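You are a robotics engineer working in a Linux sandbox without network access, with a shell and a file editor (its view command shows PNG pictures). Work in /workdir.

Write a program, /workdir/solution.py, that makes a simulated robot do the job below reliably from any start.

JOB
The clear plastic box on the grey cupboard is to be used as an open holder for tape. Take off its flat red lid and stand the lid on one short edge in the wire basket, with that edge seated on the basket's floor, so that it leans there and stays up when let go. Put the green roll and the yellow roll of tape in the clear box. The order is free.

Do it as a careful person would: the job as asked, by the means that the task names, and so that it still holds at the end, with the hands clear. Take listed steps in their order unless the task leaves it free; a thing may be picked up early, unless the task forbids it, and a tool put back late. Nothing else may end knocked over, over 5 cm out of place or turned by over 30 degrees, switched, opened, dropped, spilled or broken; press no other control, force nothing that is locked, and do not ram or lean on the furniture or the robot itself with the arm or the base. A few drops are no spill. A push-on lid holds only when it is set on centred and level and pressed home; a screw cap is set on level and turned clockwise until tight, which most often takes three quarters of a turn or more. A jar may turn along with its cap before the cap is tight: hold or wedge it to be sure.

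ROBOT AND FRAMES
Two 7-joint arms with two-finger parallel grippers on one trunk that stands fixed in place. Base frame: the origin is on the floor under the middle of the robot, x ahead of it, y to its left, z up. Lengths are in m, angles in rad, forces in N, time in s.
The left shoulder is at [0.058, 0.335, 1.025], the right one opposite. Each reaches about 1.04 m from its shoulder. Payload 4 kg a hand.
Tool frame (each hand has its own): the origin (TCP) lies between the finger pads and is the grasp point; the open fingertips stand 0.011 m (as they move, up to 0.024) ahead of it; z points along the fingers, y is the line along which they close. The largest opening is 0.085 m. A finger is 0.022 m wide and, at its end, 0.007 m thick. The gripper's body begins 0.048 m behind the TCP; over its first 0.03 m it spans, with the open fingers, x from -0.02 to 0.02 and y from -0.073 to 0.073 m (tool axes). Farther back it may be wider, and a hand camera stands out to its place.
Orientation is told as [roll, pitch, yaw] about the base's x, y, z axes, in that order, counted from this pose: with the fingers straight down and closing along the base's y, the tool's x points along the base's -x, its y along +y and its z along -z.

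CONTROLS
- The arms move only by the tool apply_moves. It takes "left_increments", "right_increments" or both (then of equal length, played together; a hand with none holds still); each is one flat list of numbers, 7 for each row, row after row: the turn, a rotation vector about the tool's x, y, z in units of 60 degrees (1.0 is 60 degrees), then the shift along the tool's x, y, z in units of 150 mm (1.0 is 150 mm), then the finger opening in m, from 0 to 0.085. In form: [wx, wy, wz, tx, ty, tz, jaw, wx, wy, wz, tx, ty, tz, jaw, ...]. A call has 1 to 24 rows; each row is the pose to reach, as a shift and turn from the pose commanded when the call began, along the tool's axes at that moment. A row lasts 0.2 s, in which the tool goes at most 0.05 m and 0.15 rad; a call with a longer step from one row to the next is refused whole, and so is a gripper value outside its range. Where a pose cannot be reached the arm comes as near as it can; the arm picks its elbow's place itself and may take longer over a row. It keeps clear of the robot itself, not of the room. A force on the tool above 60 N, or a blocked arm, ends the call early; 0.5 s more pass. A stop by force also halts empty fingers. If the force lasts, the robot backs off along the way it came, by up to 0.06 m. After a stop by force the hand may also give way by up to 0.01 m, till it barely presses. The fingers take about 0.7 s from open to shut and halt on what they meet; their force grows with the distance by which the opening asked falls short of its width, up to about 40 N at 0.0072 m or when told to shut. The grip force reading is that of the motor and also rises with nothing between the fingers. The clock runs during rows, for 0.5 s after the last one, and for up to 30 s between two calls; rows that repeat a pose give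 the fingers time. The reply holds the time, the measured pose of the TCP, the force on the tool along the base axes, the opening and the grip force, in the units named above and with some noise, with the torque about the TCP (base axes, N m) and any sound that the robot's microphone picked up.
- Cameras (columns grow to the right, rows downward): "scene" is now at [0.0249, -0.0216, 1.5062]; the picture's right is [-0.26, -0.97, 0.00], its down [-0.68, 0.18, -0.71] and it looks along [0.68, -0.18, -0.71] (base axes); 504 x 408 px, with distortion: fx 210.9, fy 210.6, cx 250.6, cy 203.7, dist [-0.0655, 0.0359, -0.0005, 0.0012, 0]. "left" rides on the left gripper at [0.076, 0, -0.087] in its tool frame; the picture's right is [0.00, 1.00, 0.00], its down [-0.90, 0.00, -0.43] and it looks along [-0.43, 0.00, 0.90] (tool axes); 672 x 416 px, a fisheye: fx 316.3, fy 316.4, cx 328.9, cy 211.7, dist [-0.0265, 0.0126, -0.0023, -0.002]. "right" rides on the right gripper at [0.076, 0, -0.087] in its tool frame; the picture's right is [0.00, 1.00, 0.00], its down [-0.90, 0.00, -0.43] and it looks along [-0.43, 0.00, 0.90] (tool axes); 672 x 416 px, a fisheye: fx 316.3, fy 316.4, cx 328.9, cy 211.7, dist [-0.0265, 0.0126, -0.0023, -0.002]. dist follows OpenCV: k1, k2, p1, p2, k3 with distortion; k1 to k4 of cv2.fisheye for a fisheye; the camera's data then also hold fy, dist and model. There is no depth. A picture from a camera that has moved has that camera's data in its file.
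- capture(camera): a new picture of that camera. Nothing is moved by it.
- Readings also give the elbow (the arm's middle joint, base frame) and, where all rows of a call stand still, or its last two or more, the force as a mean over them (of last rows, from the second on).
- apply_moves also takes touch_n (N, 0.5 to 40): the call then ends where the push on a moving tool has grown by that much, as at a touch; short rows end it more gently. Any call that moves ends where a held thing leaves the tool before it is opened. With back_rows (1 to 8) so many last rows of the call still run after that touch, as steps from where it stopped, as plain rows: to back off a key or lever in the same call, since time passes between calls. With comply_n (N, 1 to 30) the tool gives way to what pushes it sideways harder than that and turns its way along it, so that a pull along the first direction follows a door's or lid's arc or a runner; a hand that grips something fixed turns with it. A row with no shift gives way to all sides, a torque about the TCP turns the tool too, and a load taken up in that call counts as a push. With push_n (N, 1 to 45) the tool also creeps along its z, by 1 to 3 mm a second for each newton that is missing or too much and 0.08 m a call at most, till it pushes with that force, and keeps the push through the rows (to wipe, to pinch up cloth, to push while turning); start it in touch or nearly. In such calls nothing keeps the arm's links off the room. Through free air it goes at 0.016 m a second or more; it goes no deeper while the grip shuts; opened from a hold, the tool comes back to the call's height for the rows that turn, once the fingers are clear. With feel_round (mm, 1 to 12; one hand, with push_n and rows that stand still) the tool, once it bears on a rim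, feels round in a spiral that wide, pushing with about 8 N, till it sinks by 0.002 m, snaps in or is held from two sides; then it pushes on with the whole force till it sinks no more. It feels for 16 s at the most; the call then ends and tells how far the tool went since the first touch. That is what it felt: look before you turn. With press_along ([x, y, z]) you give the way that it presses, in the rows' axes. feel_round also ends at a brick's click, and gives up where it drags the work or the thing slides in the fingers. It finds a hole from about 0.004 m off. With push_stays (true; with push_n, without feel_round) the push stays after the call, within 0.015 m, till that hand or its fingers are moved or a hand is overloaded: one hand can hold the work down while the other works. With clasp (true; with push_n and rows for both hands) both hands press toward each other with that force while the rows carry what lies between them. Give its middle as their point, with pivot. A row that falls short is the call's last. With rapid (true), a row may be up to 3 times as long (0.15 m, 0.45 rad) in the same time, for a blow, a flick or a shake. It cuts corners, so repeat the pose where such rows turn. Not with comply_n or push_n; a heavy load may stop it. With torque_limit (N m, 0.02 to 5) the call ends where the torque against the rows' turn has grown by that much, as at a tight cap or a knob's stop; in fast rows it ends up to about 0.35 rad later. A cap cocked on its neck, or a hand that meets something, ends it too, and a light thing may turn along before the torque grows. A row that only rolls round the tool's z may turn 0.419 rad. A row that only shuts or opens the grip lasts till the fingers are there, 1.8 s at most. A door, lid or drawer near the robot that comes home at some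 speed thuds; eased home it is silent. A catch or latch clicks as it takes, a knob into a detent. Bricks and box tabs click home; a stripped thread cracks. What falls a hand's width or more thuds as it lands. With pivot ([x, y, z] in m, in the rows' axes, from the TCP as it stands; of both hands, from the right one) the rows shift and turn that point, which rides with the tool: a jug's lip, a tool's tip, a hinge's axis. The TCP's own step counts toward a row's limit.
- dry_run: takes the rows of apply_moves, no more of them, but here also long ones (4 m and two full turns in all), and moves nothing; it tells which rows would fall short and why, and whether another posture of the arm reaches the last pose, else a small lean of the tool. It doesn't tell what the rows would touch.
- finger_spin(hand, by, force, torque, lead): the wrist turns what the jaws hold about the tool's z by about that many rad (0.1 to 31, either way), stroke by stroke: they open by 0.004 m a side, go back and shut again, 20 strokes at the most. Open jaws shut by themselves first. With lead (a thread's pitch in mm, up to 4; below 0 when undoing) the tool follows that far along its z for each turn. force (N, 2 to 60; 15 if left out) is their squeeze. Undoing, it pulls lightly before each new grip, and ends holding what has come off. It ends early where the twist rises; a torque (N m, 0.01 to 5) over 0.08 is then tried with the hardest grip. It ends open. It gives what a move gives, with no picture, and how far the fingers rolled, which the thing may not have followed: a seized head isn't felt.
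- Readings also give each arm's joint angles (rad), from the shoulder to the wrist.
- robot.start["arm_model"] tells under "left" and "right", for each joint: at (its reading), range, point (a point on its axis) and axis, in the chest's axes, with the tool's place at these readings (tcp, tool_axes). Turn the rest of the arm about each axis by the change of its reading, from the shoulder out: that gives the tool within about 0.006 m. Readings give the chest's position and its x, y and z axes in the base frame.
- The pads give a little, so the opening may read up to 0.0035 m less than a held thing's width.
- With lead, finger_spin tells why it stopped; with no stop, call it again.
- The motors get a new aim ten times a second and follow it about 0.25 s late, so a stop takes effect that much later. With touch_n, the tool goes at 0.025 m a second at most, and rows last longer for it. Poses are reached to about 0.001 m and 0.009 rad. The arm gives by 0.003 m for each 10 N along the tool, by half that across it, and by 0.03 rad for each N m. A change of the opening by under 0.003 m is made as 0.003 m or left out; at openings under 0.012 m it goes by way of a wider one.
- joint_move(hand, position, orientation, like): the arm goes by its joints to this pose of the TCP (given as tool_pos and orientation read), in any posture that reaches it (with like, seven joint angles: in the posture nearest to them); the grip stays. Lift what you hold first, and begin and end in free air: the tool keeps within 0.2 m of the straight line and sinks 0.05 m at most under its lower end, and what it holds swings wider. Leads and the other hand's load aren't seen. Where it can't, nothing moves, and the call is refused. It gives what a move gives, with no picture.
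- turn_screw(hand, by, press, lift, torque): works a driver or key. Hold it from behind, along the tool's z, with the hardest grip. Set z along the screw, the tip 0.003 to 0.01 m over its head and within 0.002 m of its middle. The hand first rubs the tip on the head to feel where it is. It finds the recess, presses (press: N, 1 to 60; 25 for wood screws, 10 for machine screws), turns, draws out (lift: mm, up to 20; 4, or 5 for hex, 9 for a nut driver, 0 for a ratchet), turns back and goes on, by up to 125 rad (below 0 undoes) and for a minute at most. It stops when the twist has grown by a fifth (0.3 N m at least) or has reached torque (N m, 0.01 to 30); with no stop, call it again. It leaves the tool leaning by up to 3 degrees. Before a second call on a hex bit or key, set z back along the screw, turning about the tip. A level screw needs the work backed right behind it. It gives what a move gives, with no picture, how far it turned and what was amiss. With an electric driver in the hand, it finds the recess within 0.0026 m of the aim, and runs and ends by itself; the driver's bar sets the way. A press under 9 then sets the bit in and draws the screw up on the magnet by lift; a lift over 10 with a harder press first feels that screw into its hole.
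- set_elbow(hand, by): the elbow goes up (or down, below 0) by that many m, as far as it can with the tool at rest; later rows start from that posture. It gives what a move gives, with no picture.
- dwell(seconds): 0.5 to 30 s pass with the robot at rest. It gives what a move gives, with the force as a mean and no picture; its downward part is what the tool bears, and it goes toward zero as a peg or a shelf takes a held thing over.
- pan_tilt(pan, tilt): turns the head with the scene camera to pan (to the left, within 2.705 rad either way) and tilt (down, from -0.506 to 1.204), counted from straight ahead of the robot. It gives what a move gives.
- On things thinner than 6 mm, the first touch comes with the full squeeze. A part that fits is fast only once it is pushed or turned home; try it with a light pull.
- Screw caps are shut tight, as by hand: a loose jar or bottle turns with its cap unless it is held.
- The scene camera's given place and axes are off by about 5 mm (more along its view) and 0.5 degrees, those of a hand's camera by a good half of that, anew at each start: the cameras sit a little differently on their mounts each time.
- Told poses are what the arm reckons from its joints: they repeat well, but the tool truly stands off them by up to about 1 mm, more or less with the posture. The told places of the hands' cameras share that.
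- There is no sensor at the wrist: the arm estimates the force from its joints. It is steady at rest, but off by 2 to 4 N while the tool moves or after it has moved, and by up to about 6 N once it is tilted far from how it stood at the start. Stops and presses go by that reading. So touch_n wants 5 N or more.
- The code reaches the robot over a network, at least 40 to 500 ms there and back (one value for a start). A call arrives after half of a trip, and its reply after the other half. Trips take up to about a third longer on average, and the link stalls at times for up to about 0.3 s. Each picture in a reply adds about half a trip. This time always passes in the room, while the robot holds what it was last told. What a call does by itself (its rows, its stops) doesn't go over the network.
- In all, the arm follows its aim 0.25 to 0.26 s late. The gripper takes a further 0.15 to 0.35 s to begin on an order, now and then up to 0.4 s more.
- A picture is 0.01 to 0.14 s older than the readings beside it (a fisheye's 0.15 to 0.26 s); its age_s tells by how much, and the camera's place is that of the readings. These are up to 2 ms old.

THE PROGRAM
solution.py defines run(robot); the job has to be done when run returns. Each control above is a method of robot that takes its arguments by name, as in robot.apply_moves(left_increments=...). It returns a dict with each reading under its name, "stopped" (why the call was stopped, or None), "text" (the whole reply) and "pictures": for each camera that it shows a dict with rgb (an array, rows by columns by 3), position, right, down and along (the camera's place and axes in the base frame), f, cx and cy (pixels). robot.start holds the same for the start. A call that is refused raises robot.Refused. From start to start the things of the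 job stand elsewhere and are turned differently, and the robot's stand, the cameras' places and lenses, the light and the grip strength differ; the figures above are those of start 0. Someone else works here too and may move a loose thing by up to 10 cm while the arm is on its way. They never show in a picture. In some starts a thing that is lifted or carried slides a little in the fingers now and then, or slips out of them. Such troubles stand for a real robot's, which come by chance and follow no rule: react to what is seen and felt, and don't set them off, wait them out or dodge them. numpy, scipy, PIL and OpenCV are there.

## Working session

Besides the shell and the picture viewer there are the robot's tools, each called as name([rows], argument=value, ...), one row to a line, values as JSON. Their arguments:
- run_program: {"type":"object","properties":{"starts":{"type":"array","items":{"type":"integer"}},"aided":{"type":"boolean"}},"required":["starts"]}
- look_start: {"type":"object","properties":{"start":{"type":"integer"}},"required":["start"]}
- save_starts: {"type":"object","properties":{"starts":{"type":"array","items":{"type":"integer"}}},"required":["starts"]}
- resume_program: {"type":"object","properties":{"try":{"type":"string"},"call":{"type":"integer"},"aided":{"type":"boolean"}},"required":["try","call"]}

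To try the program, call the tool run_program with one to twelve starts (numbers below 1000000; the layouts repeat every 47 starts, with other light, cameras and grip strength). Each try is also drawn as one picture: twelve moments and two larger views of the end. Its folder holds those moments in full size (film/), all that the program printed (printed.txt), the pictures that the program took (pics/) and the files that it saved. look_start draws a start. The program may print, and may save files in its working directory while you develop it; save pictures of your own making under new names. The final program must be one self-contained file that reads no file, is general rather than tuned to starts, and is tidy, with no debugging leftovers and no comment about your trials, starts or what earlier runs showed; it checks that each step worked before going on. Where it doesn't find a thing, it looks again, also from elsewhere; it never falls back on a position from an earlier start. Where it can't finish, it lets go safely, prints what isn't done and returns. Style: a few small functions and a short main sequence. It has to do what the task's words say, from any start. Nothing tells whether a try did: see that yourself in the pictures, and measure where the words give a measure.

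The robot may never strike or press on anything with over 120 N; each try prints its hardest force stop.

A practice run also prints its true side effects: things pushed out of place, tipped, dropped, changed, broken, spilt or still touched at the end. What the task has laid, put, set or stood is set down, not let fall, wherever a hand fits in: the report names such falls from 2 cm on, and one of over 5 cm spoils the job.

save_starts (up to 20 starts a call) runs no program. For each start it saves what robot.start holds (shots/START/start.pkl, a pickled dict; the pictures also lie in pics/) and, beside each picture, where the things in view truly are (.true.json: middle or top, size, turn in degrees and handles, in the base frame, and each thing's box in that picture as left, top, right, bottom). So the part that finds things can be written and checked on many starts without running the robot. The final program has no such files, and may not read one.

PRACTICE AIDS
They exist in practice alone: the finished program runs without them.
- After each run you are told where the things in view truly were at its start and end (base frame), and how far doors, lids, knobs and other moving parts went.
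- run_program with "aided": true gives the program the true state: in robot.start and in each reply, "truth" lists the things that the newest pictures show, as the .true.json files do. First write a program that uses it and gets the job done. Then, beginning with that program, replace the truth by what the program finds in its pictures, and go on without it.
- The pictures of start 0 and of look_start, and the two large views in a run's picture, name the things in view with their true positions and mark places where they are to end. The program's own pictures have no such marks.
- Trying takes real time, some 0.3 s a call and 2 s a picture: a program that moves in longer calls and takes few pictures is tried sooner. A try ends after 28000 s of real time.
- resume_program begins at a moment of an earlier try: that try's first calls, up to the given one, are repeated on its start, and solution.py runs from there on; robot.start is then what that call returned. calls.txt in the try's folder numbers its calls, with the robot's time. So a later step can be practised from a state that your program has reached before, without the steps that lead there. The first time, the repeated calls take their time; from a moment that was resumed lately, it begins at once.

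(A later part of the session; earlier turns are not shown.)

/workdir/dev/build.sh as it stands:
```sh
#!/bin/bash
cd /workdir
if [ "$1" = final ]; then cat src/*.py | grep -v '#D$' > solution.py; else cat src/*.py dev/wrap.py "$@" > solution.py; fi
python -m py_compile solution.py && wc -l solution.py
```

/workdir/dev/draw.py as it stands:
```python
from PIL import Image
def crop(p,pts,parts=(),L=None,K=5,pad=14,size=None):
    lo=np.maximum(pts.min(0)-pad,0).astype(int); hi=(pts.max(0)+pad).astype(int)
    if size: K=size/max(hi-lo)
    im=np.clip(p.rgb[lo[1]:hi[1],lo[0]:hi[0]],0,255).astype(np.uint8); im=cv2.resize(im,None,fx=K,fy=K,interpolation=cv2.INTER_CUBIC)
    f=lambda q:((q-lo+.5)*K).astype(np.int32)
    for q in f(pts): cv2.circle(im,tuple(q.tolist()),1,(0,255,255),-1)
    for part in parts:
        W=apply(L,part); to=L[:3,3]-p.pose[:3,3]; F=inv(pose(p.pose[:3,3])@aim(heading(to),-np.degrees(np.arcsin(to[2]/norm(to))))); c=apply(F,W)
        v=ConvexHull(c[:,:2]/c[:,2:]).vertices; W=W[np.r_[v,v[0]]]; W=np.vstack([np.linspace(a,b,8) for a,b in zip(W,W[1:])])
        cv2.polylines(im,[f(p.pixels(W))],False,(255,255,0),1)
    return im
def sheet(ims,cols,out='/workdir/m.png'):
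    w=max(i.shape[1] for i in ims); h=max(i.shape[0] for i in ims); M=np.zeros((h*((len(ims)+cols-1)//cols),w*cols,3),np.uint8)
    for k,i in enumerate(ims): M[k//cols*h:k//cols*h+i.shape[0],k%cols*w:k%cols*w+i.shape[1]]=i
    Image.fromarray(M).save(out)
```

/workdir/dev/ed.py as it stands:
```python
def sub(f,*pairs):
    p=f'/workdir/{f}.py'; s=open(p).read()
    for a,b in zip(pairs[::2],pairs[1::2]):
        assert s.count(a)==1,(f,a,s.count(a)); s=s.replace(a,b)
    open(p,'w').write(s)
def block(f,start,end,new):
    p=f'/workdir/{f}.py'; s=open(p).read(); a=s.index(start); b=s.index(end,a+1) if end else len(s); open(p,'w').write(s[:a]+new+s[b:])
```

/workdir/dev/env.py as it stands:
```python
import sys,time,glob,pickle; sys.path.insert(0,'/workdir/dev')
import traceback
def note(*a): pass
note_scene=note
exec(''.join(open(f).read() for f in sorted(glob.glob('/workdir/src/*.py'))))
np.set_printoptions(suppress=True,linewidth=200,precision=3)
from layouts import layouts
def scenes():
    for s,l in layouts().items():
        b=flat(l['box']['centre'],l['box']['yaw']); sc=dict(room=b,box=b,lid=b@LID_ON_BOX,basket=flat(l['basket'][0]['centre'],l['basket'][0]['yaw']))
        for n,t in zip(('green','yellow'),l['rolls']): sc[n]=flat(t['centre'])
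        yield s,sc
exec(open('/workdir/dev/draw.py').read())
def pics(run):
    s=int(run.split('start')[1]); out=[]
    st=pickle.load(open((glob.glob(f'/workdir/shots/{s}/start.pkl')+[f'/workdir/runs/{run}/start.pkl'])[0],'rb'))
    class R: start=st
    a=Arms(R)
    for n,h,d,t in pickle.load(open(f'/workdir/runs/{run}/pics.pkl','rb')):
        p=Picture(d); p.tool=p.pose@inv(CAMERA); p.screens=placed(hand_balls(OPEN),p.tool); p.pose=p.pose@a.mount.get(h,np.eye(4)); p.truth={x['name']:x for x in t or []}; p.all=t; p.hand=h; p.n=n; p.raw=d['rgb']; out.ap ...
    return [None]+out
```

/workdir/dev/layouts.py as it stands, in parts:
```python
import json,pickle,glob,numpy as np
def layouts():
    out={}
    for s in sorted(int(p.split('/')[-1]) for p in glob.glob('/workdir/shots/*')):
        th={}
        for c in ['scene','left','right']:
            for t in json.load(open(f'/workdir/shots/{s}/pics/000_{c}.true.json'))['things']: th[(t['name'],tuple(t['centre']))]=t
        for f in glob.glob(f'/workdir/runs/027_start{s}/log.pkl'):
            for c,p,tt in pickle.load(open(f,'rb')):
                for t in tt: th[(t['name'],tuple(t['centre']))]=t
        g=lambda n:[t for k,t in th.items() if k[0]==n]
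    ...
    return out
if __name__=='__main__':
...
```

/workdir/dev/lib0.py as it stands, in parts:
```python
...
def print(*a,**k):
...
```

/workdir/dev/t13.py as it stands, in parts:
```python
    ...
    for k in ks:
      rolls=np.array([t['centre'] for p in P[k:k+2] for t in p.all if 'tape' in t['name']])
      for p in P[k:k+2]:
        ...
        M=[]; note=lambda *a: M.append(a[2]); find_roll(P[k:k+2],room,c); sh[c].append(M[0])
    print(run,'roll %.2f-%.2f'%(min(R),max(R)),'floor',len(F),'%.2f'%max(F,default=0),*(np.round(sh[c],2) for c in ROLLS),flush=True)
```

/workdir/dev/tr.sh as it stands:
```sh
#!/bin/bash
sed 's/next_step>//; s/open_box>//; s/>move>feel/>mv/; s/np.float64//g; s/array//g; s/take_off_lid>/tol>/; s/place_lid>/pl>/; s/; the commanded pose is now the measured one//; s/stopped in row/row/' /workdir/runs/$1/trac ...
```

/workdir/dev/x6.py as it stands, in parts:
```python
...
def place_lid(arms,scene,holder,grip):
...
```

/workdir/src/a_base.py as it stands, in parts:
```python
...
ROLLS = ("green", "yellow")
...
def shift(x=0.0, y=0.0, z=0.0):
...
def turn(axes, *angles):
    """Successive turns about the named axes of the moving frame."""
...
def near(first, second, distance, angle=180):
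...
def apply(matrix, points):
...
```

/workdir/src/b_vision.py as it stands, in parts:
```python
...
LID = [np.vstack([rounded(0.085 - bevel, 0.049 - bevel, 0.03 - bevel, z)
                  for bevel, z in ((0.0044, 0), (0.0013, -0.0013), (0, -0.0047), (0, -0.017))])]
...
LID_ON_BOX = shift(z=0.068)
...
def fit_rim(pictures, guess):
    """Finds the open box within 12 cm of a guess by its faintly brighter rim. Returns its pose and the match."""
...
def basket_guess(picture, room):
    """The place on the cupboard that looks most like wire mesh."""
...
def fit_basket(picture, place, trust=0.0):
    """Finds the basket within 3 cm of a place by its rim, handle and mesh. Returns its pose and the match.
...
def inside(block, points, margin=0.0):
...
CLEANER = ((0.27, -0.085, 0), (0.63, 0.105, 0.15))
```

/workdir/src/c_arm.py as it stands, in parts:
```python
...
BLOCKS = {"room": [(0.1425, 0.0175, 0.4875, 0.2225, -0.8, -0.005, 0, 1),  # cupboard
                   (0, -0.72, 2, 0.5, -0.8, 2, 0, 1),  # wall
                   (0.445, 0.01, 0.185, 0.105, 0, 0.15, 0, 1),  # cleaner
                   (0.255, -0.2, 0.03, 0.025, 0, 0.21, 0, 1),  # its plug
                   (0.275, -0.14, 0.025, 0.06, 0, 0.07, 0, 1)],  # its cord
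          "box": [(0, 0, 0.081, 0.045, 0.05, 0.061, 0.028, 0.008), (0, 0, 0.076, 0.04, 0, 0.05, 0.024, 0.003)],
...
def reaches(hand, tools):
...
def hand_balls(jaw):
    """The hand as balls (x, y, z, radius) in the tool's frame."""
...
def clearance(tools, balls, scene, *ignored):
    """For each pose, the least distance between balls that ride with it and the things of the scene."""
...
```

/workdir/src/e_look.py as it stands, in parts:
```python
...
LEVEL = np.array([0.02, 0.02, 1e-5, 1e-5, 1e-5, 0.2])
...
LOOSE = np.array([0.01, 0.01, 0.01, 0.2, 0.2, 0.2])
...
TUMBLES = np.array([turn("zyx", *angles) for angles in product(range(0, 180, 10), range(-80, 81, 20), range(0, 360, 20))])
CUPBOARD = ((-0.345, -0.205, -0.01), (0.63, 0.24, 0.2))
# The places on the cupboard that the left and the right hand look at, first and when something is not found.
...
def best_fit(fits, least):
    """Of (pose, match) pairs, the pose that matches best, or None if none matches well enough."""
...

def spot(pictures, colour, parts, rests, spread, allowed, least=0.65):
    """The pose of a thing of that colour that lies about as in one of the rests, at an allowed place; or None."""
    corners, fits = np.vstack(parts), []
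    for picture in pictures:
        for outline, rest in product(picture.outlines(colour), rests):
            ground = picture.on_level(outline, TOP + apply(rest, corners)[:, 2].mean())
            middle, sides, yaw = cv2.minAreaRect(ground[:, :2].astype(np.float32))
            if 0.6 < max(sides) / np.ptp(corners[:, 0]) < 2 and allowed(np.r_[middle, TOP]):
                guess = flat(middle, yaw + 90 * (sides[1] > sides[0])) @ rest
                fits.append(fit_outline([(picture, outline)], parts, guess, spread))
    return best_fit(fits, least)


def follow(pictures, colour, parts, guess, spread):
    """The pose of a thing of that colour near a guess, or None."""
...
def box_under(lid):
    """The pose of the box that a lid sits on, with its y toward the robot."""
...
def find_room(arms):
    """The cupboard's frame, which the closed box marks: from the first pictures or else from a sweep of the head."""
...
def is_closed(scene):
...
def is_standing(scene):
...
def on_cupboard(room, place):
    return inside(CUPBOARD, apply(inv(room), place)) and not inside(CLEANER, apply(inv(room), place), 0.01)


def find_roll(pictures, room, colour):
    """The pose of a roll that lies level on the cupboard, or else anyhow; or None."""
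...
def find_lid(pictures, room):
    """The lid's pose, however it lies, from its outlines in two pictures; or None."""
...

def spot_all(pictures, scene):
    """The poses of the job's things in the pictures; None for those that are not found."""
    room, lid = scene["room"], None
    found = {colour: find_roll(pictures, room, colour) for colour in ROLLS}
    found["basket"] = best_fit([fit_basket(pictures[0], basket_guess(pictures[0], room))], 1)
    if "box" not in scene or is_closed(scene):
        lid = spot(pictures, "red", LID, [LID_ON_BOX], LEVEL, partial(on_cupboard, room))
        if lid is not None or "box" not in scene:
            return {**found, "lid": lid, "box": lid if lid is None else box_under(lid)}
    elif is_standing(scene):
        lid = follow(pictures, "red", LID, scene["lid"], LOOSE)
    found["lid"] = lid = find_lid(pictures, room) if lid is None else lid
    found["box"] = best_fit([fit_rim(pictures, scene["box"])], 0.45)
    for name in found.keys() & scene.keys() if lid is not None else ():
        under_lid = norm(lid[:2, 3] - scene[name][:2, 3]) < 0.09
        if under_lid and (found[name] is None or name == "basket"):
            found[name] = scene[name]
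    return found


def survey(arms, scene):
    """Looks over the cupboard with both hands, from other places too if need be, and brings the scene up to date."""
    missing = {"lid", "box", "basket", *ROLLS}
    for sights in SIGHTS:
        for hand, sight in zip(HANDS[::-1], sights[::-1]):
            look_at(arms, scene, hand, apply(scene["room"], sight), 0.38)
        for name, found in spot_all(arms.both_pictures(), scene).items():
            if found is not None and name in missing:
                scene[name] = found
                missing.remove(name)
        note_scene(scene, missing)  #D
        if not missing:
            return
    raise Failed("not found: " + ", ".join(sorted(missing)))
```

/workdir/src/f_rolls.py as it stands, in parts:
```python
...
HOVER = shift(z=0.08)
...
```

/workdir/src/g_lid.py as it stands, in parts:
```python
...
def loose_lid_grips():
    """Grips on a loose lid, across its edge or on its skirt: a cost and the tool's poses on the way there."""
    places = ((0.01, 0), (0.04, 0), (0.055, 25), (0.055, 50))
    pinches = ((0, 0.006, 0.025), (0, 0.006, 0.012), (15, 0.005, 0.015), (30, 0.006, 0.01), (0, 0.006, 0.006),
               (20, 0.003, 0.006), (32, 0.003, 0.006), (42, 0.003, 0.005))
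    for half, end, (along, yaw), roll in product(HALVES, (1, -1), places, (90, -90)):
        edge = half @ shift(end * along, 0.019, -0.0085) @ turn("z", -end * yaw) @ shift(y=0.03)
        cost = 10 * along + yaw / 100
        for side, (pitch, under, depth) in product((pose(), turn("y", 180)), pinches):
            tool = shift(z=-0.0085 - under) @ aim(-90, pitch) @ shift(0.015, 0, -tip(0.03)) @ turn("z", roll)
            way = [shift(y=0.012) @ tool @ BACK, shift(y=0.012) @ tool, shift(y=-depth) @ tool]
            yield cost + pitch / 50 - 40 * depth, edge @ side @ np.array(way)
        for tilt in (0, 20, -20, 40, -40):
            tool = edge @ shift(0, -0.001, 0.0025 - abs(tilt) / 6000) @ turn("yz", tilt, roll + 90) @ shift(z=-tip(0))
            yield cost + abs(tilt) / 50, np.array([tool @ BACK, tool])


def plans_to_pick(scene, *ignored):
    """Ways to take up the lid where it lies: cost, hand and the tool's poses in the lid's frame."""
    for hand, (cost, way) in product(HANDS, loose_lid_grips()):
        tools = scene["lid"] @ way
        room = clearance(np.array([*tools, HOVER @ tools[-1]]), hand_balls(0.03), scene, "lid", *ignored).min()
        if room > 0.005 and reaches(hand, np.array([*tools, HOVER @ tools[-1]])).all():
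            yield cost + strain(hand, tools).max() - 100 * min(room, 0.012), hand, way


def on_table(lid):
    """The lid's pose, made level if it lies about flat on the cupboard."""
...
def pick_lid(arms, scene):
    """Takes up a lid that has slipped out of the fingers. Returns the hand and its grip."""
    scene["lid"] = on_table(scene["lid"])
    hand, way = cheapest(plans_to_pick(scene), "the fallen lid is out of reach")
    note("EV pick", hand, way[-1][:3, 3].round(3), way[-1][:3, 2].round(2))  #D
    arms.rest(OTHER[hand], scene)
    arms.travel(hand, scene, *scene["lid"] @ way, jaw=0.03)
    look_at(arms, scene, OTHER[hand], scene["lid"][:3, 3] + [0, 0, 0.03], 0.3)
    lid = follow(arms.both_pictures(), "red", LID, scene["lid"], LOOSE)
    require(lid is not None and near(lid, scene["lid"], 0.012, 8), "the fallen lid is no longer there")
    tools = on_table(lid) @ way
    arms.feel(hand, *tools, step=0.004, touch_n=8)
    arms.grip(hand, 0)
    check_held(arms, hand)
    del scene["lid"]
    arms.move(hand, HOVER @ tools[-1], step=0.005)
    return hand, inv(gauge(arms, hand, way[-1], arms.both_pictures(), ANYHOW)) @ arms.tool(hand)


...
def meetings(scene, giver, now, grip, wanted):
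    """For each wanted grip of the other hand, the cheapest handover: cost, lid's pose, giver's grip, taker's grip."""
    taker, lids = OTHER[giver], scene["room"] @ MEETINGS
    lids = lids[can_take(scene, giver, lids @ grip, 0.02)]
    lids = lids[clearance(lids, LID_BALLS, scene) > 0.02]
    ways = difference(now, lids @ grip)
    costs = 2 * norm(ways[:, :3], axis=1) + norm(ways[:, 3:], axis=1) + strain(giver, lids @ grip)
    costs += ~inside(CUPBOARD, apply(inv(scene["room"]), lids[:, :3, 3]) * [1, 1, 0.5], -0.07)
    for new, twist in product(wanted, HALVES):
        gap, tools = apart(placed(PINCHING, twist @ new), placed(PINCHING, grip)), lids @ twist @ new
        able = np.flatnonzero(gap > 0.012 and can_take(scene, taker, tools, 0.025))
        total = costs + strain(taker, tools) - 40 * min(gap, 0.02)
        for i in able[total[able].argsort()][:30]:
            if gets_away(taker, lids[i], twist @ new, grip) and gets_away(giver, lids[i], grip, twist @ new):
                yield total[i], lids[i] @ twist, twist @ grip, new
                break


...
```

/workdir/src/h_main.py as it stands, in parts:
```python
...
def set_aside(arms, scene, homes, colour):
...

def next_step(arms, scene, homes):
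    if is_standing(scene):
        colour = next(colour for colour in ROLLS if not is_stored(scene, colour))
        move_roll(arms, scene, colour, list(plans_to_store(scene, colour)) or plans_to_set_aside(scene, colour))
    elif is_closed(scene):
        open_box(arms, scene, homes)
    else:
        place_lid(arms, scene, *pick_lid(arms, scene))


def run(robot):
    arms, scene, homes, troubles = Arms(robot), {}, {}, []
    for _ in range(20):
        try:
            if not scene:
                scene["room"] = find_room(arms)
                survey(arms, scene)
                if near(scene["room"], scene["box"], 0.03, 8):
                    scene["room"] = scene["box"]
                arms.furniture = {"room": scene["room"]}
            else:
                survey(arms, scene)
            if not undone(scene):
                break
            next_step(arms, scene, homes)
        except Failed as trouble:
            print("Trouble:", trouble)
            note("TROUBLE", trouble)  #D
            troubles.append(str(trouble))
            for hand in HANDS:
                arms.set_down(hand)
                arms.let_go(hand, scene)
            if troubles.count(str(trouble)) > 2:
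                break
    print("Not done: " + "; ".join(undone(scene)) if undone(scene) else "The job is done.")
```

```bash
cd /workdir && sed -i "s/if 'tape' in t\['name'\]\])/if 'tape' in t['name']]+[[9,9,9]])/; s/(min(R),max(R))/(min(R,default=0),max(R,default=0))/" dev/t13.py && python dev/t13.py
```

```text
045_start9 roll 0.16-0.20 floor 34 0.16 [0.79 0.65 0.69 0.68 0.91 0.88] [0.81 0.81 0.69 0.68 0.7  0.69]
045_start13 roll 0.17-0.21 floor 38 0.20 [1.   0.99 0.94 0.96 0.97 0.95 0.96 0.81] [0.93 0.87 0.88 0.88 0.86 0.93 0.86 0.83]
045_start12 roll 0.15-0.18 floor 13 0.12 [1. 1. 1. 1.] [0.94 0.95 0.91 0.94]
045_start10 roll 0.18-0.19 floor 24 0.12 [0.98 0.83 0.91 0.88 0.9 ] [0.9  0.89 0.86 0.88 0.89]
044_start3 roll 0.18-0.18 floor 5 0.13 [1.] [1.]
044_start27 roll 0.18-0.19 floor 11 0.14 [0.88 0.9  0.9 ] [0.98 0.93 0.74]
044_start0 roll 0.15-0.18 floor 5 0.12 [1.] [0.99]
043_start4 roll 0.17-0.19 floor 6 0.12 [1. 1.] [0.89 1.  ]
043_start20 roll 0.15-0.18 floor 10 0.19 [1. 1.] [0.85 0.87]
042_start22 roll 0.15-0.21 floor 32 0.17 [0.88 0.9  1.   1.   0.75 0.75] [0.84 0.83 0.89 0.85 0.89 0.74]
042_start17 roll 0.16-0.19 floor 25 0.15 [0.94 0.95 0.99 0.97] [0.92 1.   1.   1.  ]
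042_start16 roll 0.15-0.20 floor 35 0.14 [1.   1.   0.74 0.7  0.99 0.74] [1.   1.   1.   1.   1.   0.76]
042_start11 roll 0.17-0.19 floor 24 0.17 [0.88 0.91 0.94 0.98] [0.95 0.99 0.97 0.94]
041_start30 roll 0.15-0.20 floor 17 0.13 [1.   1.   0.84 0.81] [0.9  0.86 0.88 0.82]
041_start1 roll 0.14-0.20 floor 54 0.13 [0.96 0.93 0.97 0.94 0.95 1.   0.94 0.95 0.78] [0.88 0.72 0.8  0.97 0.99 0.   0.92 0.96 0.81]
040_start8 roll 0.15-0.19 floor 43 0.14 [1.   1.   0.88 1.   1.   0.86 1.   1.   0.79 0.79 0.78] [0.96 0.99 0.95 1.   0.97 1.   1.   0.99 1.   1.   0.79]
040_start7 roll 0.15-0.18 floor 21 0.12 [1.   1.   0.81 0.83 0.81] [0.82 0.78 0.77 0.86 0.81]
040_start6 roll 0.17-0.20 floor 26 0.12 [0.93 0.99 1.   0.78 0.78] [0.87 0.87 0.74 0.85 0.78]
040_start5 roll 0.16-0.18 floor 25 0.17 [1.   1.   1.   0.98 0.81 0.79] [0.97 1.   1.   1.   1.   0.81]
```

```bash
cd /workdir && cat > /tmp/e2.py <<'EOF'
exec(open('/workdir/dev/ed.py').read())
sub('src/e_look','return inside(CUPBOARD, apply(inv(room), place)) and not inside(CLEANER, apply(inv(room), place), 0.01)',
'return inside(CUPBOARD, apply(inv(room), place), -0.02) and not inside(CLEANER, apply(inv(room), place), 0.01)',
'CUPBOARD = ((-0.345, -0.205, -0.01), (0.63, 0.24, 0.2))','CUPBOARD = ((-0.345, -0.205, -0.05), (0.63, 0.24, 0.3))',
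'least=0.65','least=0.6')
sub('src/g_lid',' * [1, 1, 0.5], -0.07)',', -0.07)')
block('src/e_look','def spot_all','def survey','''def spot_all(pictures, scene):
    """The poses of the job's things in the pictures; None for those that are not found."""
    room, lid, box = scene["room"], None, None
    if "box" not in scene or is_closed(scene):
        lid = spot(pictures, "red", LID, [LID_ON_BOX], LEVEL, partial(on_cupboard, room), 0.7)
        box = None if lid is None else box_under(lid)
    elif is_standing(scene):
        lid = follow(pictures, "red", LID, scene["lid"], LOOSE)
    if "box" not in scene:
        room = box if box is not None and near(box, room, 0.045, 8) else room
    elif box is None:
        lid, box = find_lid(pictures, room) if lid is None else lid, best_fit([fit_rim(pictures, scene["box"])], 0.45)
    basket = best_fit([fit_basket(pictures[0], basket_guess(pictures[0], room))], 1)
    found = dict(room=room, lid=lid, box=box, basket=basket, **{name: find_roll(pictures, room, name) for name in ROLLS})
    for name in scene.keys() if lid is not None else ():
        if norm(lid[:2, 3] - scene[name][:2, 3]) < 0.09 and (found[name] is None or name == "basket"):
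            found[name] = scene[name]  # the lid hides it
    return found


''')
sub('src/e_look','missing = {"lid", "box", "basket", *ROLLS}','missing = set(BLOCKS)','''        note_scene(scene, missing)  #D
''','''        arms.furniture = {"room": scene["room"]}
        note_scene(scene, missing)  #D
''')
sub('src/h_main','''            if not scene:
                scene["room"] = find_room(arms)
                survey(arms, scene)
                if near(scene["room"], scene["box"], 0.03, 8):
                    scene["room"] = scene["box"]
                arms.furniture = {"room": scene["room"]}
            else:
                survey(arms, scene)
''','''            scene = scene or {"room": find_room(arms)}
            survey(arms, scene)
''','''    else:
        place_lid(arms, scene, *pick_lid(arms, scene))''','''    else:
        recover_lid(arms, scene, homes)''','''def next_step''','''def recover_lid(arms, scene, homes):
    """Takes a fallen lid to the basket, or first moves a roll that keeps the hands from it."""
    scene["lid"] = on_table(scene["lid"])
    for colour in ROLLS:
        if not any(plans_to_pick(scene)) and any(plans_to_pick(scene, colour)):
            return set_aside(arms, scene, homes, colour)
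    return place_lid(arms, scene, *pick_lid(arms, scene))


def next_step''')
sub('src/g_lid','''    scene["lid"] = on_table(scene["lid"])
''','')
EOF
python /tmp/e2.py; python - <<'EOF'
exec(open('/workdir/dev/env.py').read())
R=np.array([apply(inv(sc['room']),sc[c][:3,3]) for s,sc in scenes() for c in ROLLS]); print(R.min(0),R.max(0))
S=dict(scenes())
for s,L,g,y,bx in((9,shift(-.235,.045,.0265)@turn('z',12),(.049,-.102),(-.263,.19),0),(9,shift(-.001,-.028,.073)@turn('zx',-3,13),(.049,-.102),(-.263,.19),0),(10,shift(.045,-.07,.044)@turn('zx',24,40),(-.246,.072),(-.152,.152),-.029)):
    sc=dict(S[s]); r=sc['room']; sc.update(lid=r@L,green=r@shift(*g),yellow=r@shift(*y),box=r@shift(bx)); t=time.time()
    P=sorted(plans_to_pick(sc),key=lambda p:p[0]); print(s,len(P),[(round(p[0],2),p[1],p[2][-1][:3,2:].T.ravel()) for p in P[:1]],time.time()-t)
EOF
dev/build.sh dev/x6.py
```

```text
[-0.319 -0.106  0.   ] [0.205 0.191 0.   ]
9 20 [(np.float64(0.51), 'left', array([ 0.358, -0.769, -0.53 , -0.07 ,  0.052,  0.005]))] 0.7411086559295654
9 0 [] 0.709618330001831
10 8 [(np.float64(-0.67), 'left', array([-0.423, -0.906,  0.   ,  0.073,  0.057, -0.008]))] 0.7232644557952881
1467 solution.py
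```

```bash
cd /workdir && cat > /tmp/e2.py <<'EOF'
exec(open('/workdir/dev/ed.py').read())
sub('src/e_look','apply(inv(room), place), -0.02) and','apply(inv(room), place)) and',
'CUPBOARD = ((-0.345, -0.205, -0.05), (0.63, 0.24, 0.3))','CUPBOARD = ((-0.34, -0.2, -0.01), (0.63, 0.22, 0.3))  # where on its top the middle of a thing can be','room), 0.7)','room), 0.65)')
sub('src/g_lid','places = ((0.01, 0), (0.04, 0), (0.055, 25), (0.055, 50))','places = ((0.01, 0.049, 0), (0.04, 0.049, 0), (0.068, 0.046, 25), (0.078, 0.038, 50), (0.078, 0.038, 85))',
'for half, end, (along, yaw), roll','for half, end, (x, y, yaw), roll',
'''shift(end * along, 0.019, -0.0085) @ turn("z", -end * yaw) @ shift(y=0.03)
        cost = 10 * along + yaw / 100''','''shift(end * x, y, -0.0085) @ turn("z", -end * yaw)
        cost = 10 * x + yaw / 100''',
'''        tools = scene["lid"] @ way
        room = clearance(np.array([*tools, HOVER @ tools[-1]]), hand_balls(0.03), scene, "lid", *ignored).min()
        if room > 0.005 and reaches(hand, np.array([*tools, HOVER @ tools[-1]])).all():''',
'''        tools, balls = np.array([*scene["lid"] @ way, HOVER @ scene["lid"] @ way[-1]]), hand_balls(0.03)
        room = clearance(tools, balls, scene, "lid", *ignored).min()
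        if room > 0.001 and clearance(tools, balls, {"room": scene["room"]}).min() > 0.005 and reaches(hand, tools).all():''')
EOF
python /tmp/e2.py; cat > dev/t14.py <<'EOF'
exec(open('/workdir/dev/env.py').read())
S=dict(scenes())
for name,L in(('askew',shift(-.001,-.028,.073)@turn('zx',-3,13)),('behind',shift(.045,-.07,.044)@turn('zx',24,40)),('behind2',shift(0,-.075,.044)@turn('zx',0,40)),('flatbehind',shift(0,-.11,.0265)),('flatfront',shift(0,.11,.0265))):
    out=[]
    for s in range(0,34,2):
        sc=dict(S[s]); sc['lid']=sc['room']@L; P=sorted(plans_to_pick(sc,*ROLLS),key=lambda p:p[0]); out.append(f'{P[0][1][0]}{P[0][0]:.1f}' if P else '-')
    print(name,*out)
EOF
python dev/t14.py; dev/build.sh dev/x6.py
```

```text
askew l0.1 l0.1 l0.1 l0.1 l0.1 l0.1 l0.1 l0.1 l0.3 l0.1 l0.1 l0.1 l0.1 l0.1 l0.1 l0.1 l0.1
behind l-0.4 l-0.7 l-0.5 l-0.8 l-0.5 l-0.4 l-0.7 l-0.6 l-0.8 l-0.6 r-0.4 l-0.8 l-0.8 l-0.4 l-0.6 r-0.4 l-0.4
behind2 l-0.4 l-0.4 l-0.4 l-0.6 l-0.4 l-0.4 l-0.5 l-0.4 l-0.6 l-0.4 l-0.1 l-0.6 l-0.6 l-0.4 l-0.4 l-0.2 l-0.4
flatbehind r1.0 l1.0 l1.0 l1.0 l1.0 l1.0 l1.0 l1.0 l1.0 l1.0 r1.0 l1.0 l1.0 r1.0 l1.0 r1.0 l1.0
flatfront l-0.2 l-0.0 l-0.1 l0.5 l-0.1 l-0.1 l0.0 l0.0 l0.6 l0.0 r0.6 l0.1 l0.3 l-0.0 l-0.0 l-0.2 l-0.2
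1467 solution.py
```

run_program(starts=[9,10,12,14], aided=true)

```text
start 9: the program ran to its end; ended at 982 s after 467 calls; force stops 0; side effects: none; picture: runs/046_start9/film.png
truly, at the start (base frame, m): store box middle [0.756, 0.041, 0.83], turned 50.0 degrees; lid middle [0.756, 0.041, 0.859], turned 50.0 degrees; wire basket middle [0.828, 0.177, 0.83], turned -130.0 degrees; insulating tape middle [0.868, 0.01, 0.809], turned -45.0 degrees; insulating tape middle [0.443, -0.041, 0.809], turned 170.0 degrees; buffed ring middle [0.732, 0.209, 0.801], turned 160.0 degrees
truly, at the end (base frame, m): store box middle [0.76, 0.041, 0.83], turned 49.0 degrees; lid middle [0.853, 0.196, 0.901], turned -38.0 degrees; wire basket middle [0.827, 0.178, 0.83], turned -128.0 degrees; insulating tape middle [0.787, 0.069, 0.813], turned -49.0 degrees; insulating tape middle [0.734, 0.012, 0.813], turned 150.0 degrees; buffed ring middle [0.732, 0.209, 0.801], turned 160.0 degrees; buffed ring middle [0.762, 0.227, 0.801], turned 60.0 degrees; buffed ring middle [0.775, 0.262, 0.801], turned -40.0 degrees; cleaner timer dial middle [0.885, 0.338, 0.862], turned to 0.0 degrees (shut 0.0, open 150.0); cleaner lid middle [0.981, 0.31, 0.926], turned to -0.0 degrees (shut 0.0, open 105.0); cleaner start key middle [0.94, 0.386, 0.856], slid to -0.0 (shut 0.0, open 0.002); ultrasonic cleaner middle [0.975, 0.315, 0.861], turned -130.0 degrees
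truly, parts that move: cleaner timer dial turns from 0 (shut) to 150 (open) degrees: 0 at the start, 0 to 0 on the way, 0 at the end; cleaner lid turns from 0 (shut) to 105 (open) degrees: -0 at the start, -0 to -0 on the way, -0 at the end; cleaner start key slides from 0 (shut) to 2 (open) mm: -0 at the start, -0 to -0 on the way, -0 at the end; right low cupboard door turns from 0 (shut) to 108 (open) degrees: 0 at the start, 0 to 0 on the way, 0 at the end; top drawer slides from 0 (shut) to 315 (open) mm: 0 at the start, 0 to 0 on the way, 0 at the end; second drawer slides from 0 (shut) to 315 (open) mm: 0 at the start, 0 to 0 on the way, 0 at the end
Trouble: the right hand did not get there: out of reach
Trouble: drop table
Trouble: drop flip
Trouble: the left arm finds no free way
Trouble: the left arm finds no free way
Trouble: the left arm finds no free way
Trouble: the left arm finds no free way
Trouble: the left arm finds no free way
Trouble: the left arm finds no free way
Trouble: the left arm finds no free way
Trouble: the left arm finds no free way
Trouble: the left arm finds no free way
Trouble: the left arm finds no free way
Trouble: the lid does not stay up
The job is done.

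start 10: the program ran to its end; ended at 383 s after 187 calls; force stops 0; side effects: none; picture: runs/046_start10/film.png
truly, at the start (base frame, m): store box middle [0.845, 0.071, 0.83], turned 51.0 degrees; lid middle [0.845, 0.071, 0.859], turned 51.0 degrees; wire basket middle [0.914, 0.208, 0.83], turned -129.0 degrees; insulating tape middle [0.712, -0.041, 0.809], turned -14.0 degrees; insulating tape middle [0.632, 0.049, 0.809], turned -6.0 degrees
truly, at the end (base frame, m): store box middle [0.829, 0.046, 0.83], turned 51.0 degrees; lid middle [1.031, 0.07, 0.808], turned 61.0 degrees; wire basket middle [0.913, 0.212, 0.83], turned -128.0 degrees; insulating tape middle [0.555, -0.066, 0.809], turned -76.0 degrees; insulating tape middle [0.632, 0.049, 0.809], turned -6.0 degrees
truly, parts that move: cleaner lid turns from 0 (shut) to 105 (open) degrees: -0 at the start, -0 to -0 on the way, -0 at the end; cleaner timer dial turns from 0 (shut) to 150 (open) degrees: 0 at the start, 0 to 0 on the way, 0 at the end; cleaner start key slides from 0 (shut) to 2 (open) mm: -0 at the start, -0 to -0 on the way, -0 at the end; right low cupboard door turns from 0 (shut) to 108 (open) degrees: 0 at the start, 0 to 0 on the way, 0 at the end; top drawer slides from 0 (shut) to 315 (open) mm: 0 at the start, 0 to 0 on the way, 0 at the end
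Trouble: drop here
Trouble: the left hand did not get there: stopped in row 3 (left hand): the held thing left the tool; the commanded pose is now the measured one
Trouble: the fallen lid is out of reach
Trouble: the fallen lid is out of reach
Trouble: the fallen lid is out of reach
Not done: the lid is not standing in the basket; the green roll is not in the box; the yellow roll is not in the box

start 12: the program ran to its end; ended at 518 s after 267 calls; force stops 0; side effects: none; picture: runs/046_start12/film.png
truly, at the start (base frame, m): store box middle [0.8, 0.043, 0.83], turned 47.0 degrees; lid middle [0.8, 0.043, 0.859], turned 47.0 degrees; wire basket middle [0.926, 0.137, 0.83], turned 129.0 degrees; insulating tape middle [0.633, 0.061, 0.809], turned 24.0 degrees; insulating tape middle [0.566, -0.169, 0.809], turned -58.0 degrees
truly, at the end (base frame, m): store box middle [0.803, 0.04, 0.83], turned 46.0 degrees; lid middle [0.491, -0.027, 0.849], turned -120.0 degrees; wire basket middle [0.926, 0.137, 0.83], turned 129.0 degrees; insulating tape middle [0.633, 0.061, 0.809], turned 24.0 degrees; insulating tape middle [0.566, -0.169, 0.809], turned -58.0 degrees
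truly, parts that move: cleaner timer dial turns from 0 (shut) to 150 (open) degrees: 0 at the start, 0 to 0 on the way, 0 at the end; cleaner lid turns from 0 (shut) to 105 (open) degrees: -0 at the start, -0 to -0 on the way, -0 at the end; cleaner start key slides from 0 (shut) to 2 (open) mm: -0 at the start, -0 to -0 on the way, -0 at the end; right low cupboard door turns from 0 (shut) to 108 (open) degrees: 0 at the start, 0 to 0 on the way, 0 at the end; top drawer slides from 0 (shut) to 315 (open) mm: 0 at the start, 0 to 0 on the way, 0 at the end
Trouble: drop here
Trouble: drop table
Trouble: drop flip
Trouble: the fallen lid is no longer there
Trouble: the fallen lid is no longer there
Trouble: the fallen lid is no longer there
Not done: the lid is not standing in the basket; the green roll is not in the box; the yellow roll is not in the box

start 14: the program ran to its end; ended at 990 s after 487 calls; force stops 0; side effects: none; picture: runs/046_start14/film.png
truly, at the start (base frame, m): store box middle [0.798, 0.0, 0.83], turned 47.0 degrees; lid middle [0.798, 0.0, 0.859], turned 47.0 degrees; wire basket middle [0.877, 0.132, 0.83], turned -133.0 degrees; insulating tape middle [0.618, -0.05, 0.809], turned -164.0 degrees; insulating tape middle [0.601, -0.24, 0.809], turned -104.0 degrees
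truly, at the end (base frame, m): store box middle [0.774, -0.023, 0.83], turned 47.0 degrees; lid middle [0.903, 0.145, 0.901], turned 132.0 degrees; wire basket middle [0.877, 0.131, 0.83], turned -133.0 degrees; insulating tape middle [0.801, 0.004, 0.813], turned -156.0 degrees; insulating tape middle [0.746, -0.05, 0.813], turned -133.0 degrees; buffed ring middle [0.783, 0.169, 0.801], turned 157.0 degrees; buffed ring middle [0.814, 0.185, 0.801], turned 57.0 degrees; buffed ring middle [0.828, 0.219, 0.801], turned -43.0 degrees; cleaner timer dial middle [0.943, 0.29, 0.862], turned to 0.0 degrees (shut 0.0, open 150.0); cleaner lid middle [1.037, 0.256, 0.926], turned to -0.0 degrees (shut 0.0, open 105.0); cleaner start key middle [1.0, 0.335, 0.856], slid to -0.0 (shut 0.0, open 0.002); ultrasonic cleaner middle [1.031, 0.262, 0.861], turned -133.0 degrees
truly, parts that move: cleaner timer dial turns from 0 (shut) to 150 (open) degrees: 0 at the start, 0 to 0 on the way, 0 at the end; cleaner lid turns from 0 (shut) to 105 (open) degrees: -0 at the start, -0 to -0 on the way, -0 at the end; cleaner start key slides from 0 (shut) to 2 (open) mm: -0 at the start, -0 to -0 on the way, -0 at the end; right low cupboard door turns from 0 (shut) to 108 (open) degrees: 0 at the start, 0 to 0 on the way, 0 at the end; top drawer slides from 0 (shut) to 315 (open) mm: 0 at the start, 0 to 0 on the way, 0 at the end
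Trouble: drop here
Trouble: drop table
Trouble: drop flip
Trouble: the left hand did not get there: stopped in row 6 (left hand): the held thing left the tool; the commanded pose is now the measured one
Trouble: the lid is not between the fingers
Trouble: the left hand did not get there: stopped in row 5 (left hand): the held thing left the tool; the commanded pose is now the measured one
Trouble: the lid is not between the fingers
Trouble: the left arm finds no free way
Trouble: the fingers missed the yellow roll
The job is done.
```

```bash
cd /workdir && python dev/sum.py 046 | sed 's/\(!!the left arm finds no free way \)\{2,\}/!!NOWAYxN /'; echo; dev/tr.sh 046_start9 200 | grep -B8 -m1 "TROUBLE"; echo;  Q=1 dev/tr.sh 046_start9 200 | grep -B7 -m1 "no free way"; echo; Q=1 dev/tr.sh 046_start14 200 | grep -B5 -m1 "no free way"; grep -c UNLIKE runs/046*/trace.txt
```

```text
046_start9 touch8.3 PEEL(0,T,-2N,0.017) g3/4 w0.0167 !!the right hand did not get there: out of reach pick right [-0.089 -0.039  0.002] [ 0.94  0.08 -0.34] g9/10 w0.0173 !!drop table pick left [-0.073  0.056  0.002] [ 0.4  -0.85 -0.34] g5/8 w0.0173 !!drop flip pick right [-0.01  -0.048 -0.03 ] [0. 0. 1.] g2/1 w0.0027 !!NOWAYxN !!the lid does not stay up pick left [ 0.01  -0.048 -0.03 ] [0. 0. 1.] g5/1 w0.0027 g1/1 g3/1 g3/2 REFUSED@335 g1/1 g4/3 s[36,-18,28,-119,7,-14] REFUSED@359 g4/3 g1/1 s[37,-14,20,-123,7,-11] o[36,-14,20,-124,7,-11] g/l b2 y/l b4
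046_start10 g/r b0 touch7.5 PEEL(0,T,-3N,0.017) g1/2 w0.0168 !!drop here pick left [ 0.067  0.045 -0.008] [-0.42 -0.91  0.  ] g1/1 w0.0165 STOP@125:recover_lid>place_lid>move:the held thing left the tool !!the left hand did not get there: stopped in row 3 (left hand): the held thing le !!the fallen lid is out of reach !!the fallen lid is out of reach !!the fallen lid is out of reach
046_start12 touch5.6 PEEL(0,T,-1N,0.017) g2/0 w0.0167 !!drop here pick left [0.01  0.055 0.005] [ 0.   -0.85 -0.53] g4/5 w0.0205 !!drop table pick right [0.01  0.055 0.005] [ 0.   -0.85 -0.53] g5/4 w0.0205 !!drop flip pick right [ 0.01  -0.048 -0.009] [ 0.  1. -0.] !!the fallen lid is no longer there pick right [ 0.01  -0.048 -0.009] [ 0.  1. -0.] !!the fallen lid is no longer there pick right [ 0.01  -0.048 -0.009] [ 0.  1. -0.] !!the fallen lid is no longer there
046_start14 touch6.0 PEEL(0,T,1N,0.017) g1/1 w0.0168 !!drop here pick right [-0.077 -0.038 -0.009] [ 1.    0.09 -0.  ] g1/1 w0.0168 !!drop table pick left [0.01  0.052 0.007] [ 0.   -0.74 -0.67] g6/1 w0.0204 !!drop flip pick left [-0.01  -0.048 -0.03 ] [0. 0. 1.] g2/1 w0.0029 STOP@196:hand_over>carry>move:the held thing left the tool !!the left hand did not get there: stopped in row 6 (left hand): the held thing le !!the lid is not between the fingers pick left [-0.01  -0.048 -0.03 ] [0. 0. 1.] g5/3 w0.0029 STOP@240:hand_over>carry>move:the held thing left the tool !!the left hand did not get there: stopped in row 5 (left hand): the held thing le !!the lid is not between the fingers pick left [-0.067 -0.045 -0.008] [0.42 0.91 0.  ] g1/1 w0.0163 g3/3 g1/1 g5/5 g1/0 s[37,-13,19,-121,7,-11] o[38,-14,19,-121,8,-11] g/r b3 y/l !!the left arm finds no free way y/r !!the fingers missed the yellow roll y/l b3

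42 t89.5 tol>box_tipped>grip right p[0.728,-0.0038,0.8221] F[-0.4,3.6,1.3] w0.0853 g0.0
43 t92.5 tol>box_tipped>mv right p[0.6931,-0.0436,0.9004] F[0.0,0.7,-0.7] w0.0853 g0.0
45 tNone tol>both_pictures>picture left PIC7
47 tNone tol>both_pictures>picture right PIC8
# fit follow 0.988 (([0.7781, 0.0228, 0.9196]), (49.0), ([-0.  ,  0.28,  0.96]))
# gauge [ 1.4  0.8 -3.1  3.5 -0.2  0.4]
# EV w0.0167
48 t98.5 pl>rest>rise>mv right p[0.6994,-0.0505,1.0493] F[-0.7,1.9,-1.4] w0.0853 g0.0
# TROUBLE the right hand did not get there: out of reach

191 t418.2 recover_lid>pl>place_lid>rest>swing left p[0.5211,0.2076,1.0845] F[0.3,-1.7,-1.5] w0.0853 g0.1 q[-0.4,0.1,-0.4,1.8,-0.5,0.8,0.5]
192 t420.8 recover_lid>pl>place_lid>rest>swing left p[0.5516,0.5054,1.147] F[1.5,-0.8,0.0] w0.0853 g0.0 q[-0.4,0.3,-0.0,1.3,0.0,1.2,0.0]
# handover [-0.2   0.04  0.22] [-0.3358  0.9419 -0.    ] [ 0. -0. -1.]
193 t422.0 recover_lid>pl>place_lid>hand_over>carry>mv right p[0.4925,-0.1383,0.9187] F[0.5,0.9,-2.3] w0.0027 g39.4 q[0.2,0.6,-0.4,1.5,0.1,1.1,1.5]
194 tNone recover_lid>pl>place_lid>hand_over>carry>can_go right every row is in reach
195 t424.8 recover_lid>pl>place_lid>hand_over>carry>mv right p[0.5559,-0.1095,1.0522] F[1.0,2.3,-1.3] w0.0027 g38.8 q[0.3,0.6,-0.3,1.0,0.2,1.5,1.4]
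     = lid [0.597, -0.083, 1.029] y-70.0 t180 [1.021, 1.038]
# TROUBLE the left arm finds no free way

403 t822.0 move_roll>rest>rise>mv right p[0.4561,-0.1931,1.0444] F[-0.5,0.3,0.8] w0.0852 g0.0 q[-2.0,0.2,-2.1,2.4,-1.3,0.3,1.7]
404 t824.9 move_roll>rest>swing right p[0.5208,-0.1654,1.1109] F[-1.4,1.8,1.2] w0.0852 g0.0 q[-1.2,0.2,-1.3,2.0,-0.8,0.6,1.1]
405 t827.4 move_roll>rest>swing right p[0.5515,-0.1903,1.1099] F[0.6,2.0,-0.8] w0.0852 g0.2 q[-0.6,0.2,-0.7,1.6,-0.4,0.9,0.6]
406 t830.0 move_roll>rest>swing right p[0.5791,-0.2735,1.1479] F[-0.3,0.4,-0.4] w0.0852 g0.2 q[0.1,0.3,-0.0,1.3,0.0,1.3,0.0]
407 t831.0 move_roll>travel>rise>mv left p[0.6523,0.1496,1.0438] F[1.1,0.7,-0.8] w0.0852 g0.0 q[-0.1,0.4,-0.5,1.9,1.3,0.2,-1.2]
# TROUBLE the left arm finds no free way
runs/046_start10/trace.txt:0
runs/046_start12/trace.txt:0
runs/046_start14/trace.txt:0
runs/046_start9/trace.txt:0
```

```bash
cd /workdir && dev/tr.sh 046_start9 250 | awk '$1>=15 && $1<=42 || /= store/' | grep -v picture | head -34; echo; dev/tr.sh 046_start14 200 | sed 's/recover_lid>pl>place_lid>//' | grep -B7 -A3 "STOP.*left the tool"; echo;  dev/tr.sh 046_start10 200 | grep -B7 -A3 "STOP.*left the tool"
```

```text
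     = store box [0.756, 0.041, 0.83] y50.0 t0 [0.8, 0.861]
15 t36.0 tol>travel>mv right p[0.6901,-0.0375,0.9002] F[-0.7,1.8,0.8] w0.0853 g0.1
20 t43.4 tol>box_tipped>mv right p[0.6888,-0.0373,0.8396] F[-0.5,1.3,1.5] w0.0853 g0.1
21 t46.6 tol>box_tipped>mv right p[0.7225,0.0031,0.8216] F[-1.5,0.8,1.1] w0.0853 g0.0
22 t48.8 tol>box_tipped>grip right p[0.7225,0.0026,0.822] F[-1.6,0.8,1.1] w0.0775 g44.7
23 t50.7 tol>box_tipped>mv right p[0.7265,-0.0012,0.8292] F[0.6,2.8,-0.8] w0.0775 g44.6
     = store box [0.762, 0.036, 0.838] y50.0 t12 [0.798, 0.877]
24 t51.7 tol>travel>rise>mv left p[0.6303,0.1819,1.0442] F[0.1,-1.3,-1.3] w0.0853 g0.1
25 t55.3 tol>travel>swing left p[0.6759,0.0773,1.095] F[0.4,-2.2,-3.4] w0.0853 g0.1
26 t57.4 tol>travel>grip left p[0.6758,0.0775,1.0952] F[0.3,-2.3,-3.5] w0.03 g0.0
27 t60.0 tol>travel>mv left p[0.6755,0.0773,0.8868] F[0.1,-1.8,-3.1] w0.03 g0.1
32 t66.3 tol>touch_box>mv left p[0.6982,0.0579,0.8806] F[0.1,-2.4,-3.2] w0.03 g0.0
33 t69.8 tol>touch_box>feel left p[0.7063,0.0517,0.8784] F[-2.9,1.0,-1.4] w0.0305 g0.1
     = store box [0.764, 0.034, 0.837] y49.0 t12 [0.798, 0.877]
34 t73.0 tol>touch_box>feel left p[0.7108,0.0476,0.8746] F[-1.5,0.5,-1.3] w0.0305 g0.1 STOP row 12 (left hand): the force on the tool changed by as much as was asked; the commanded pose now lies on the row's line, as far along as the tool go X{'stopp
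     = store box [0.769, 0.029, 0.837] y49.0 t12 [0.798, 0.877]
35 t74.9 tol>touch_box>mv left p[0.6979,0.0586,0.8774] F[-0.5,-2.5,-2.7] w0.03 g0.1
36 t76.3 tol>peel_off>mv left p[0.7065,0.0502,0.8772] F[-1.1,-1.0,-2.2] w0.03 g0.0
37 t78.2 tol>peel_off>grip left p[0.7067,0.05,0.88] F[-0.1,-2.1,-0.3] w0.0167 g44.8
38 t82.2 tol>peel_off>feel left p[0.7097,0.0485,0.9038] F[0.6,-2.3,-2.3] w0.0167 g45.0 X{'heard': 'pop'}
39 t84.7 tol>peel_off>mv left p[0.7098,0.0477,0.9297] F[-0.1,-2.2,-4.1] w0.0167 g45.0
40 t86.6 tol>box_tipped>feel right p[0.7283,-0.0041,0.8245] F[-0.1,2.4,0.7] w0.0775 g44.4
     = store box [0.764, 0.034, 0.833] y48.0 t0 [0.802, 0.864]
41 t87.8 tol>box_tipped>feel right p[0.7282,-0.0038,0.8221] F[-0.2,3.4,1.4] w0.0775 g43.7
     = store box [0.763, 0.034, 0.831] y48.0 t0 [0.8, 0.861]
42 t89.5 tol>box_tipped>grip right p[0.728,-0.0038,0.8221] F[-0.4,3.6,1.3] w0.0853 g0.0
     = store box [0.757, 0.039, 0.83] y49.0 t0 [0.8, 0.861]
     = store box [0.76, 0.041, 0.83] y49.0 t0 [0.8, 0.861]

# gauge [ 0.4 -1.1  1.6  1.1 -0.3 -0. ]
# EV w0.0029
192 t389.7 rest>rise>mv right p[0.637,0.0294,1.0447] F[-0.1,1.0,0.8] w0.0852 g0.1
193 t394.9 rest>swing right p[0.5793,-0.2731,1.1474] F[-2.2,0.6,1.2] w0.0852 g0.1
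# handover [-0.12  0.1   0.15] [-0.8496 -0.5274  0.    ] [-0. -0. -1.]
194 t399.0 hand_over>carry>mv left p[0.6202,0.1645,0.9101] F[0.3,-0.1,-1.0] w0.0029 g28.8
195 tNone hand_over>carry>can_go left every row is in reach
196 t401.1 hand_over>carry>mv left p[0.6112,0.0436,0.9688] F[1.7,-0.5,-2.0] w0.0 g27.3 STOP row 6 (left hand): the held thing left the tool X{'stopped in row 6 (left hand)': '
     = lid [0.617, 0.103, 0.808] y-160.0 t180 [0.8, 0.817]
# TROUBLE the left hand did not get there: row 6 (left hand): the held thing left the tool
# TROUBLE the lid is not between the fingers
--
# gauge [-0.6 -1.   5.2  1.2 -2.6  0.2]
# EV w0.0029
236 t481.7 rest>rise>mv right p[0.5591,0.013,1.0441] F[-0.2,1.7,0.2] w0.0852 g0.2
237 t486.6 rest>swing right p[0.5793,-0.2734,1.1479] F[-1.9,0.5,0.1] w0.0852 g0.0
# handover [-0.12  0.1   0.15] [-0.9572 -0.2896  0.    ] [-0. -0. -1.]
238 t491.2 hand_over>carry>mv left p[0.5895,0.1458,0.91] F[-0.7,-2.1,1.1] w0.0029 g28.6
239 tNone hand_over>carry>can_go left every row is in reach
240 t492.9 hand_over>carry>mv left p[0.6098,0.0611,0.9612] F[1.5,1.1,0.2] w0.0 g25.9 STOP row 5 (left hand): the held thing left the tool X{'stopped in row 5 (left hand)': 'th
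     = lid [0.605, 0.114, 0.809] y174.0 t178 [0.797, 0.82]
# TROUBLE the left hand did not get there: row 5 (left hand): the held thing left the tool
# TROUBLE the lid is not between the fingers

120 tNone recover_lid>pick_lid>both_pictures>picture left PIC16
122 tNone recover_lid>pick_lid>both_pictures>picture right PIC17
# fit follow 0.994 (([0.9402, 0.064 , 0.9258]), (74.6), ([-0.  ,  0.65,  0.76]))
# gauge [ 0.1  0.2 -0.5  0.5 -0.2 -0.3]
# EV w0.0165
123 t242.2 recover_lid>pl>rest>rise>mv right p[0.8437,0.0202,1.0433] F[0.2,3.6,-1.6] w0.0851 g0.1
124 t245.3 recover_lid>pl>rest>swing right p[0.5756,-0.249,1.148] F[0.4,0.7,-0.6] w0.0851 g0.0
125 t247.0 recover_lid>pl>mv left p[0.9195,0.1394,1.0112] F[-0.4,-2.2,-3.0] w0.0 g31.2 STOP row 3 (left hand): the held thing left the tool X{'stopped in row 3 (left hand)': 'the held thing left the t
     = lid [1.03, 0.069, 0.823] y65.0 t170 [0.798, 0.847]
     = wire basket [0.913, 0.212, 0.83] y-128.0 t0 [0.8, 0.86]
# TROUBLE the left hand did not get there: row 3 (left hand): the held thing left the tool
```

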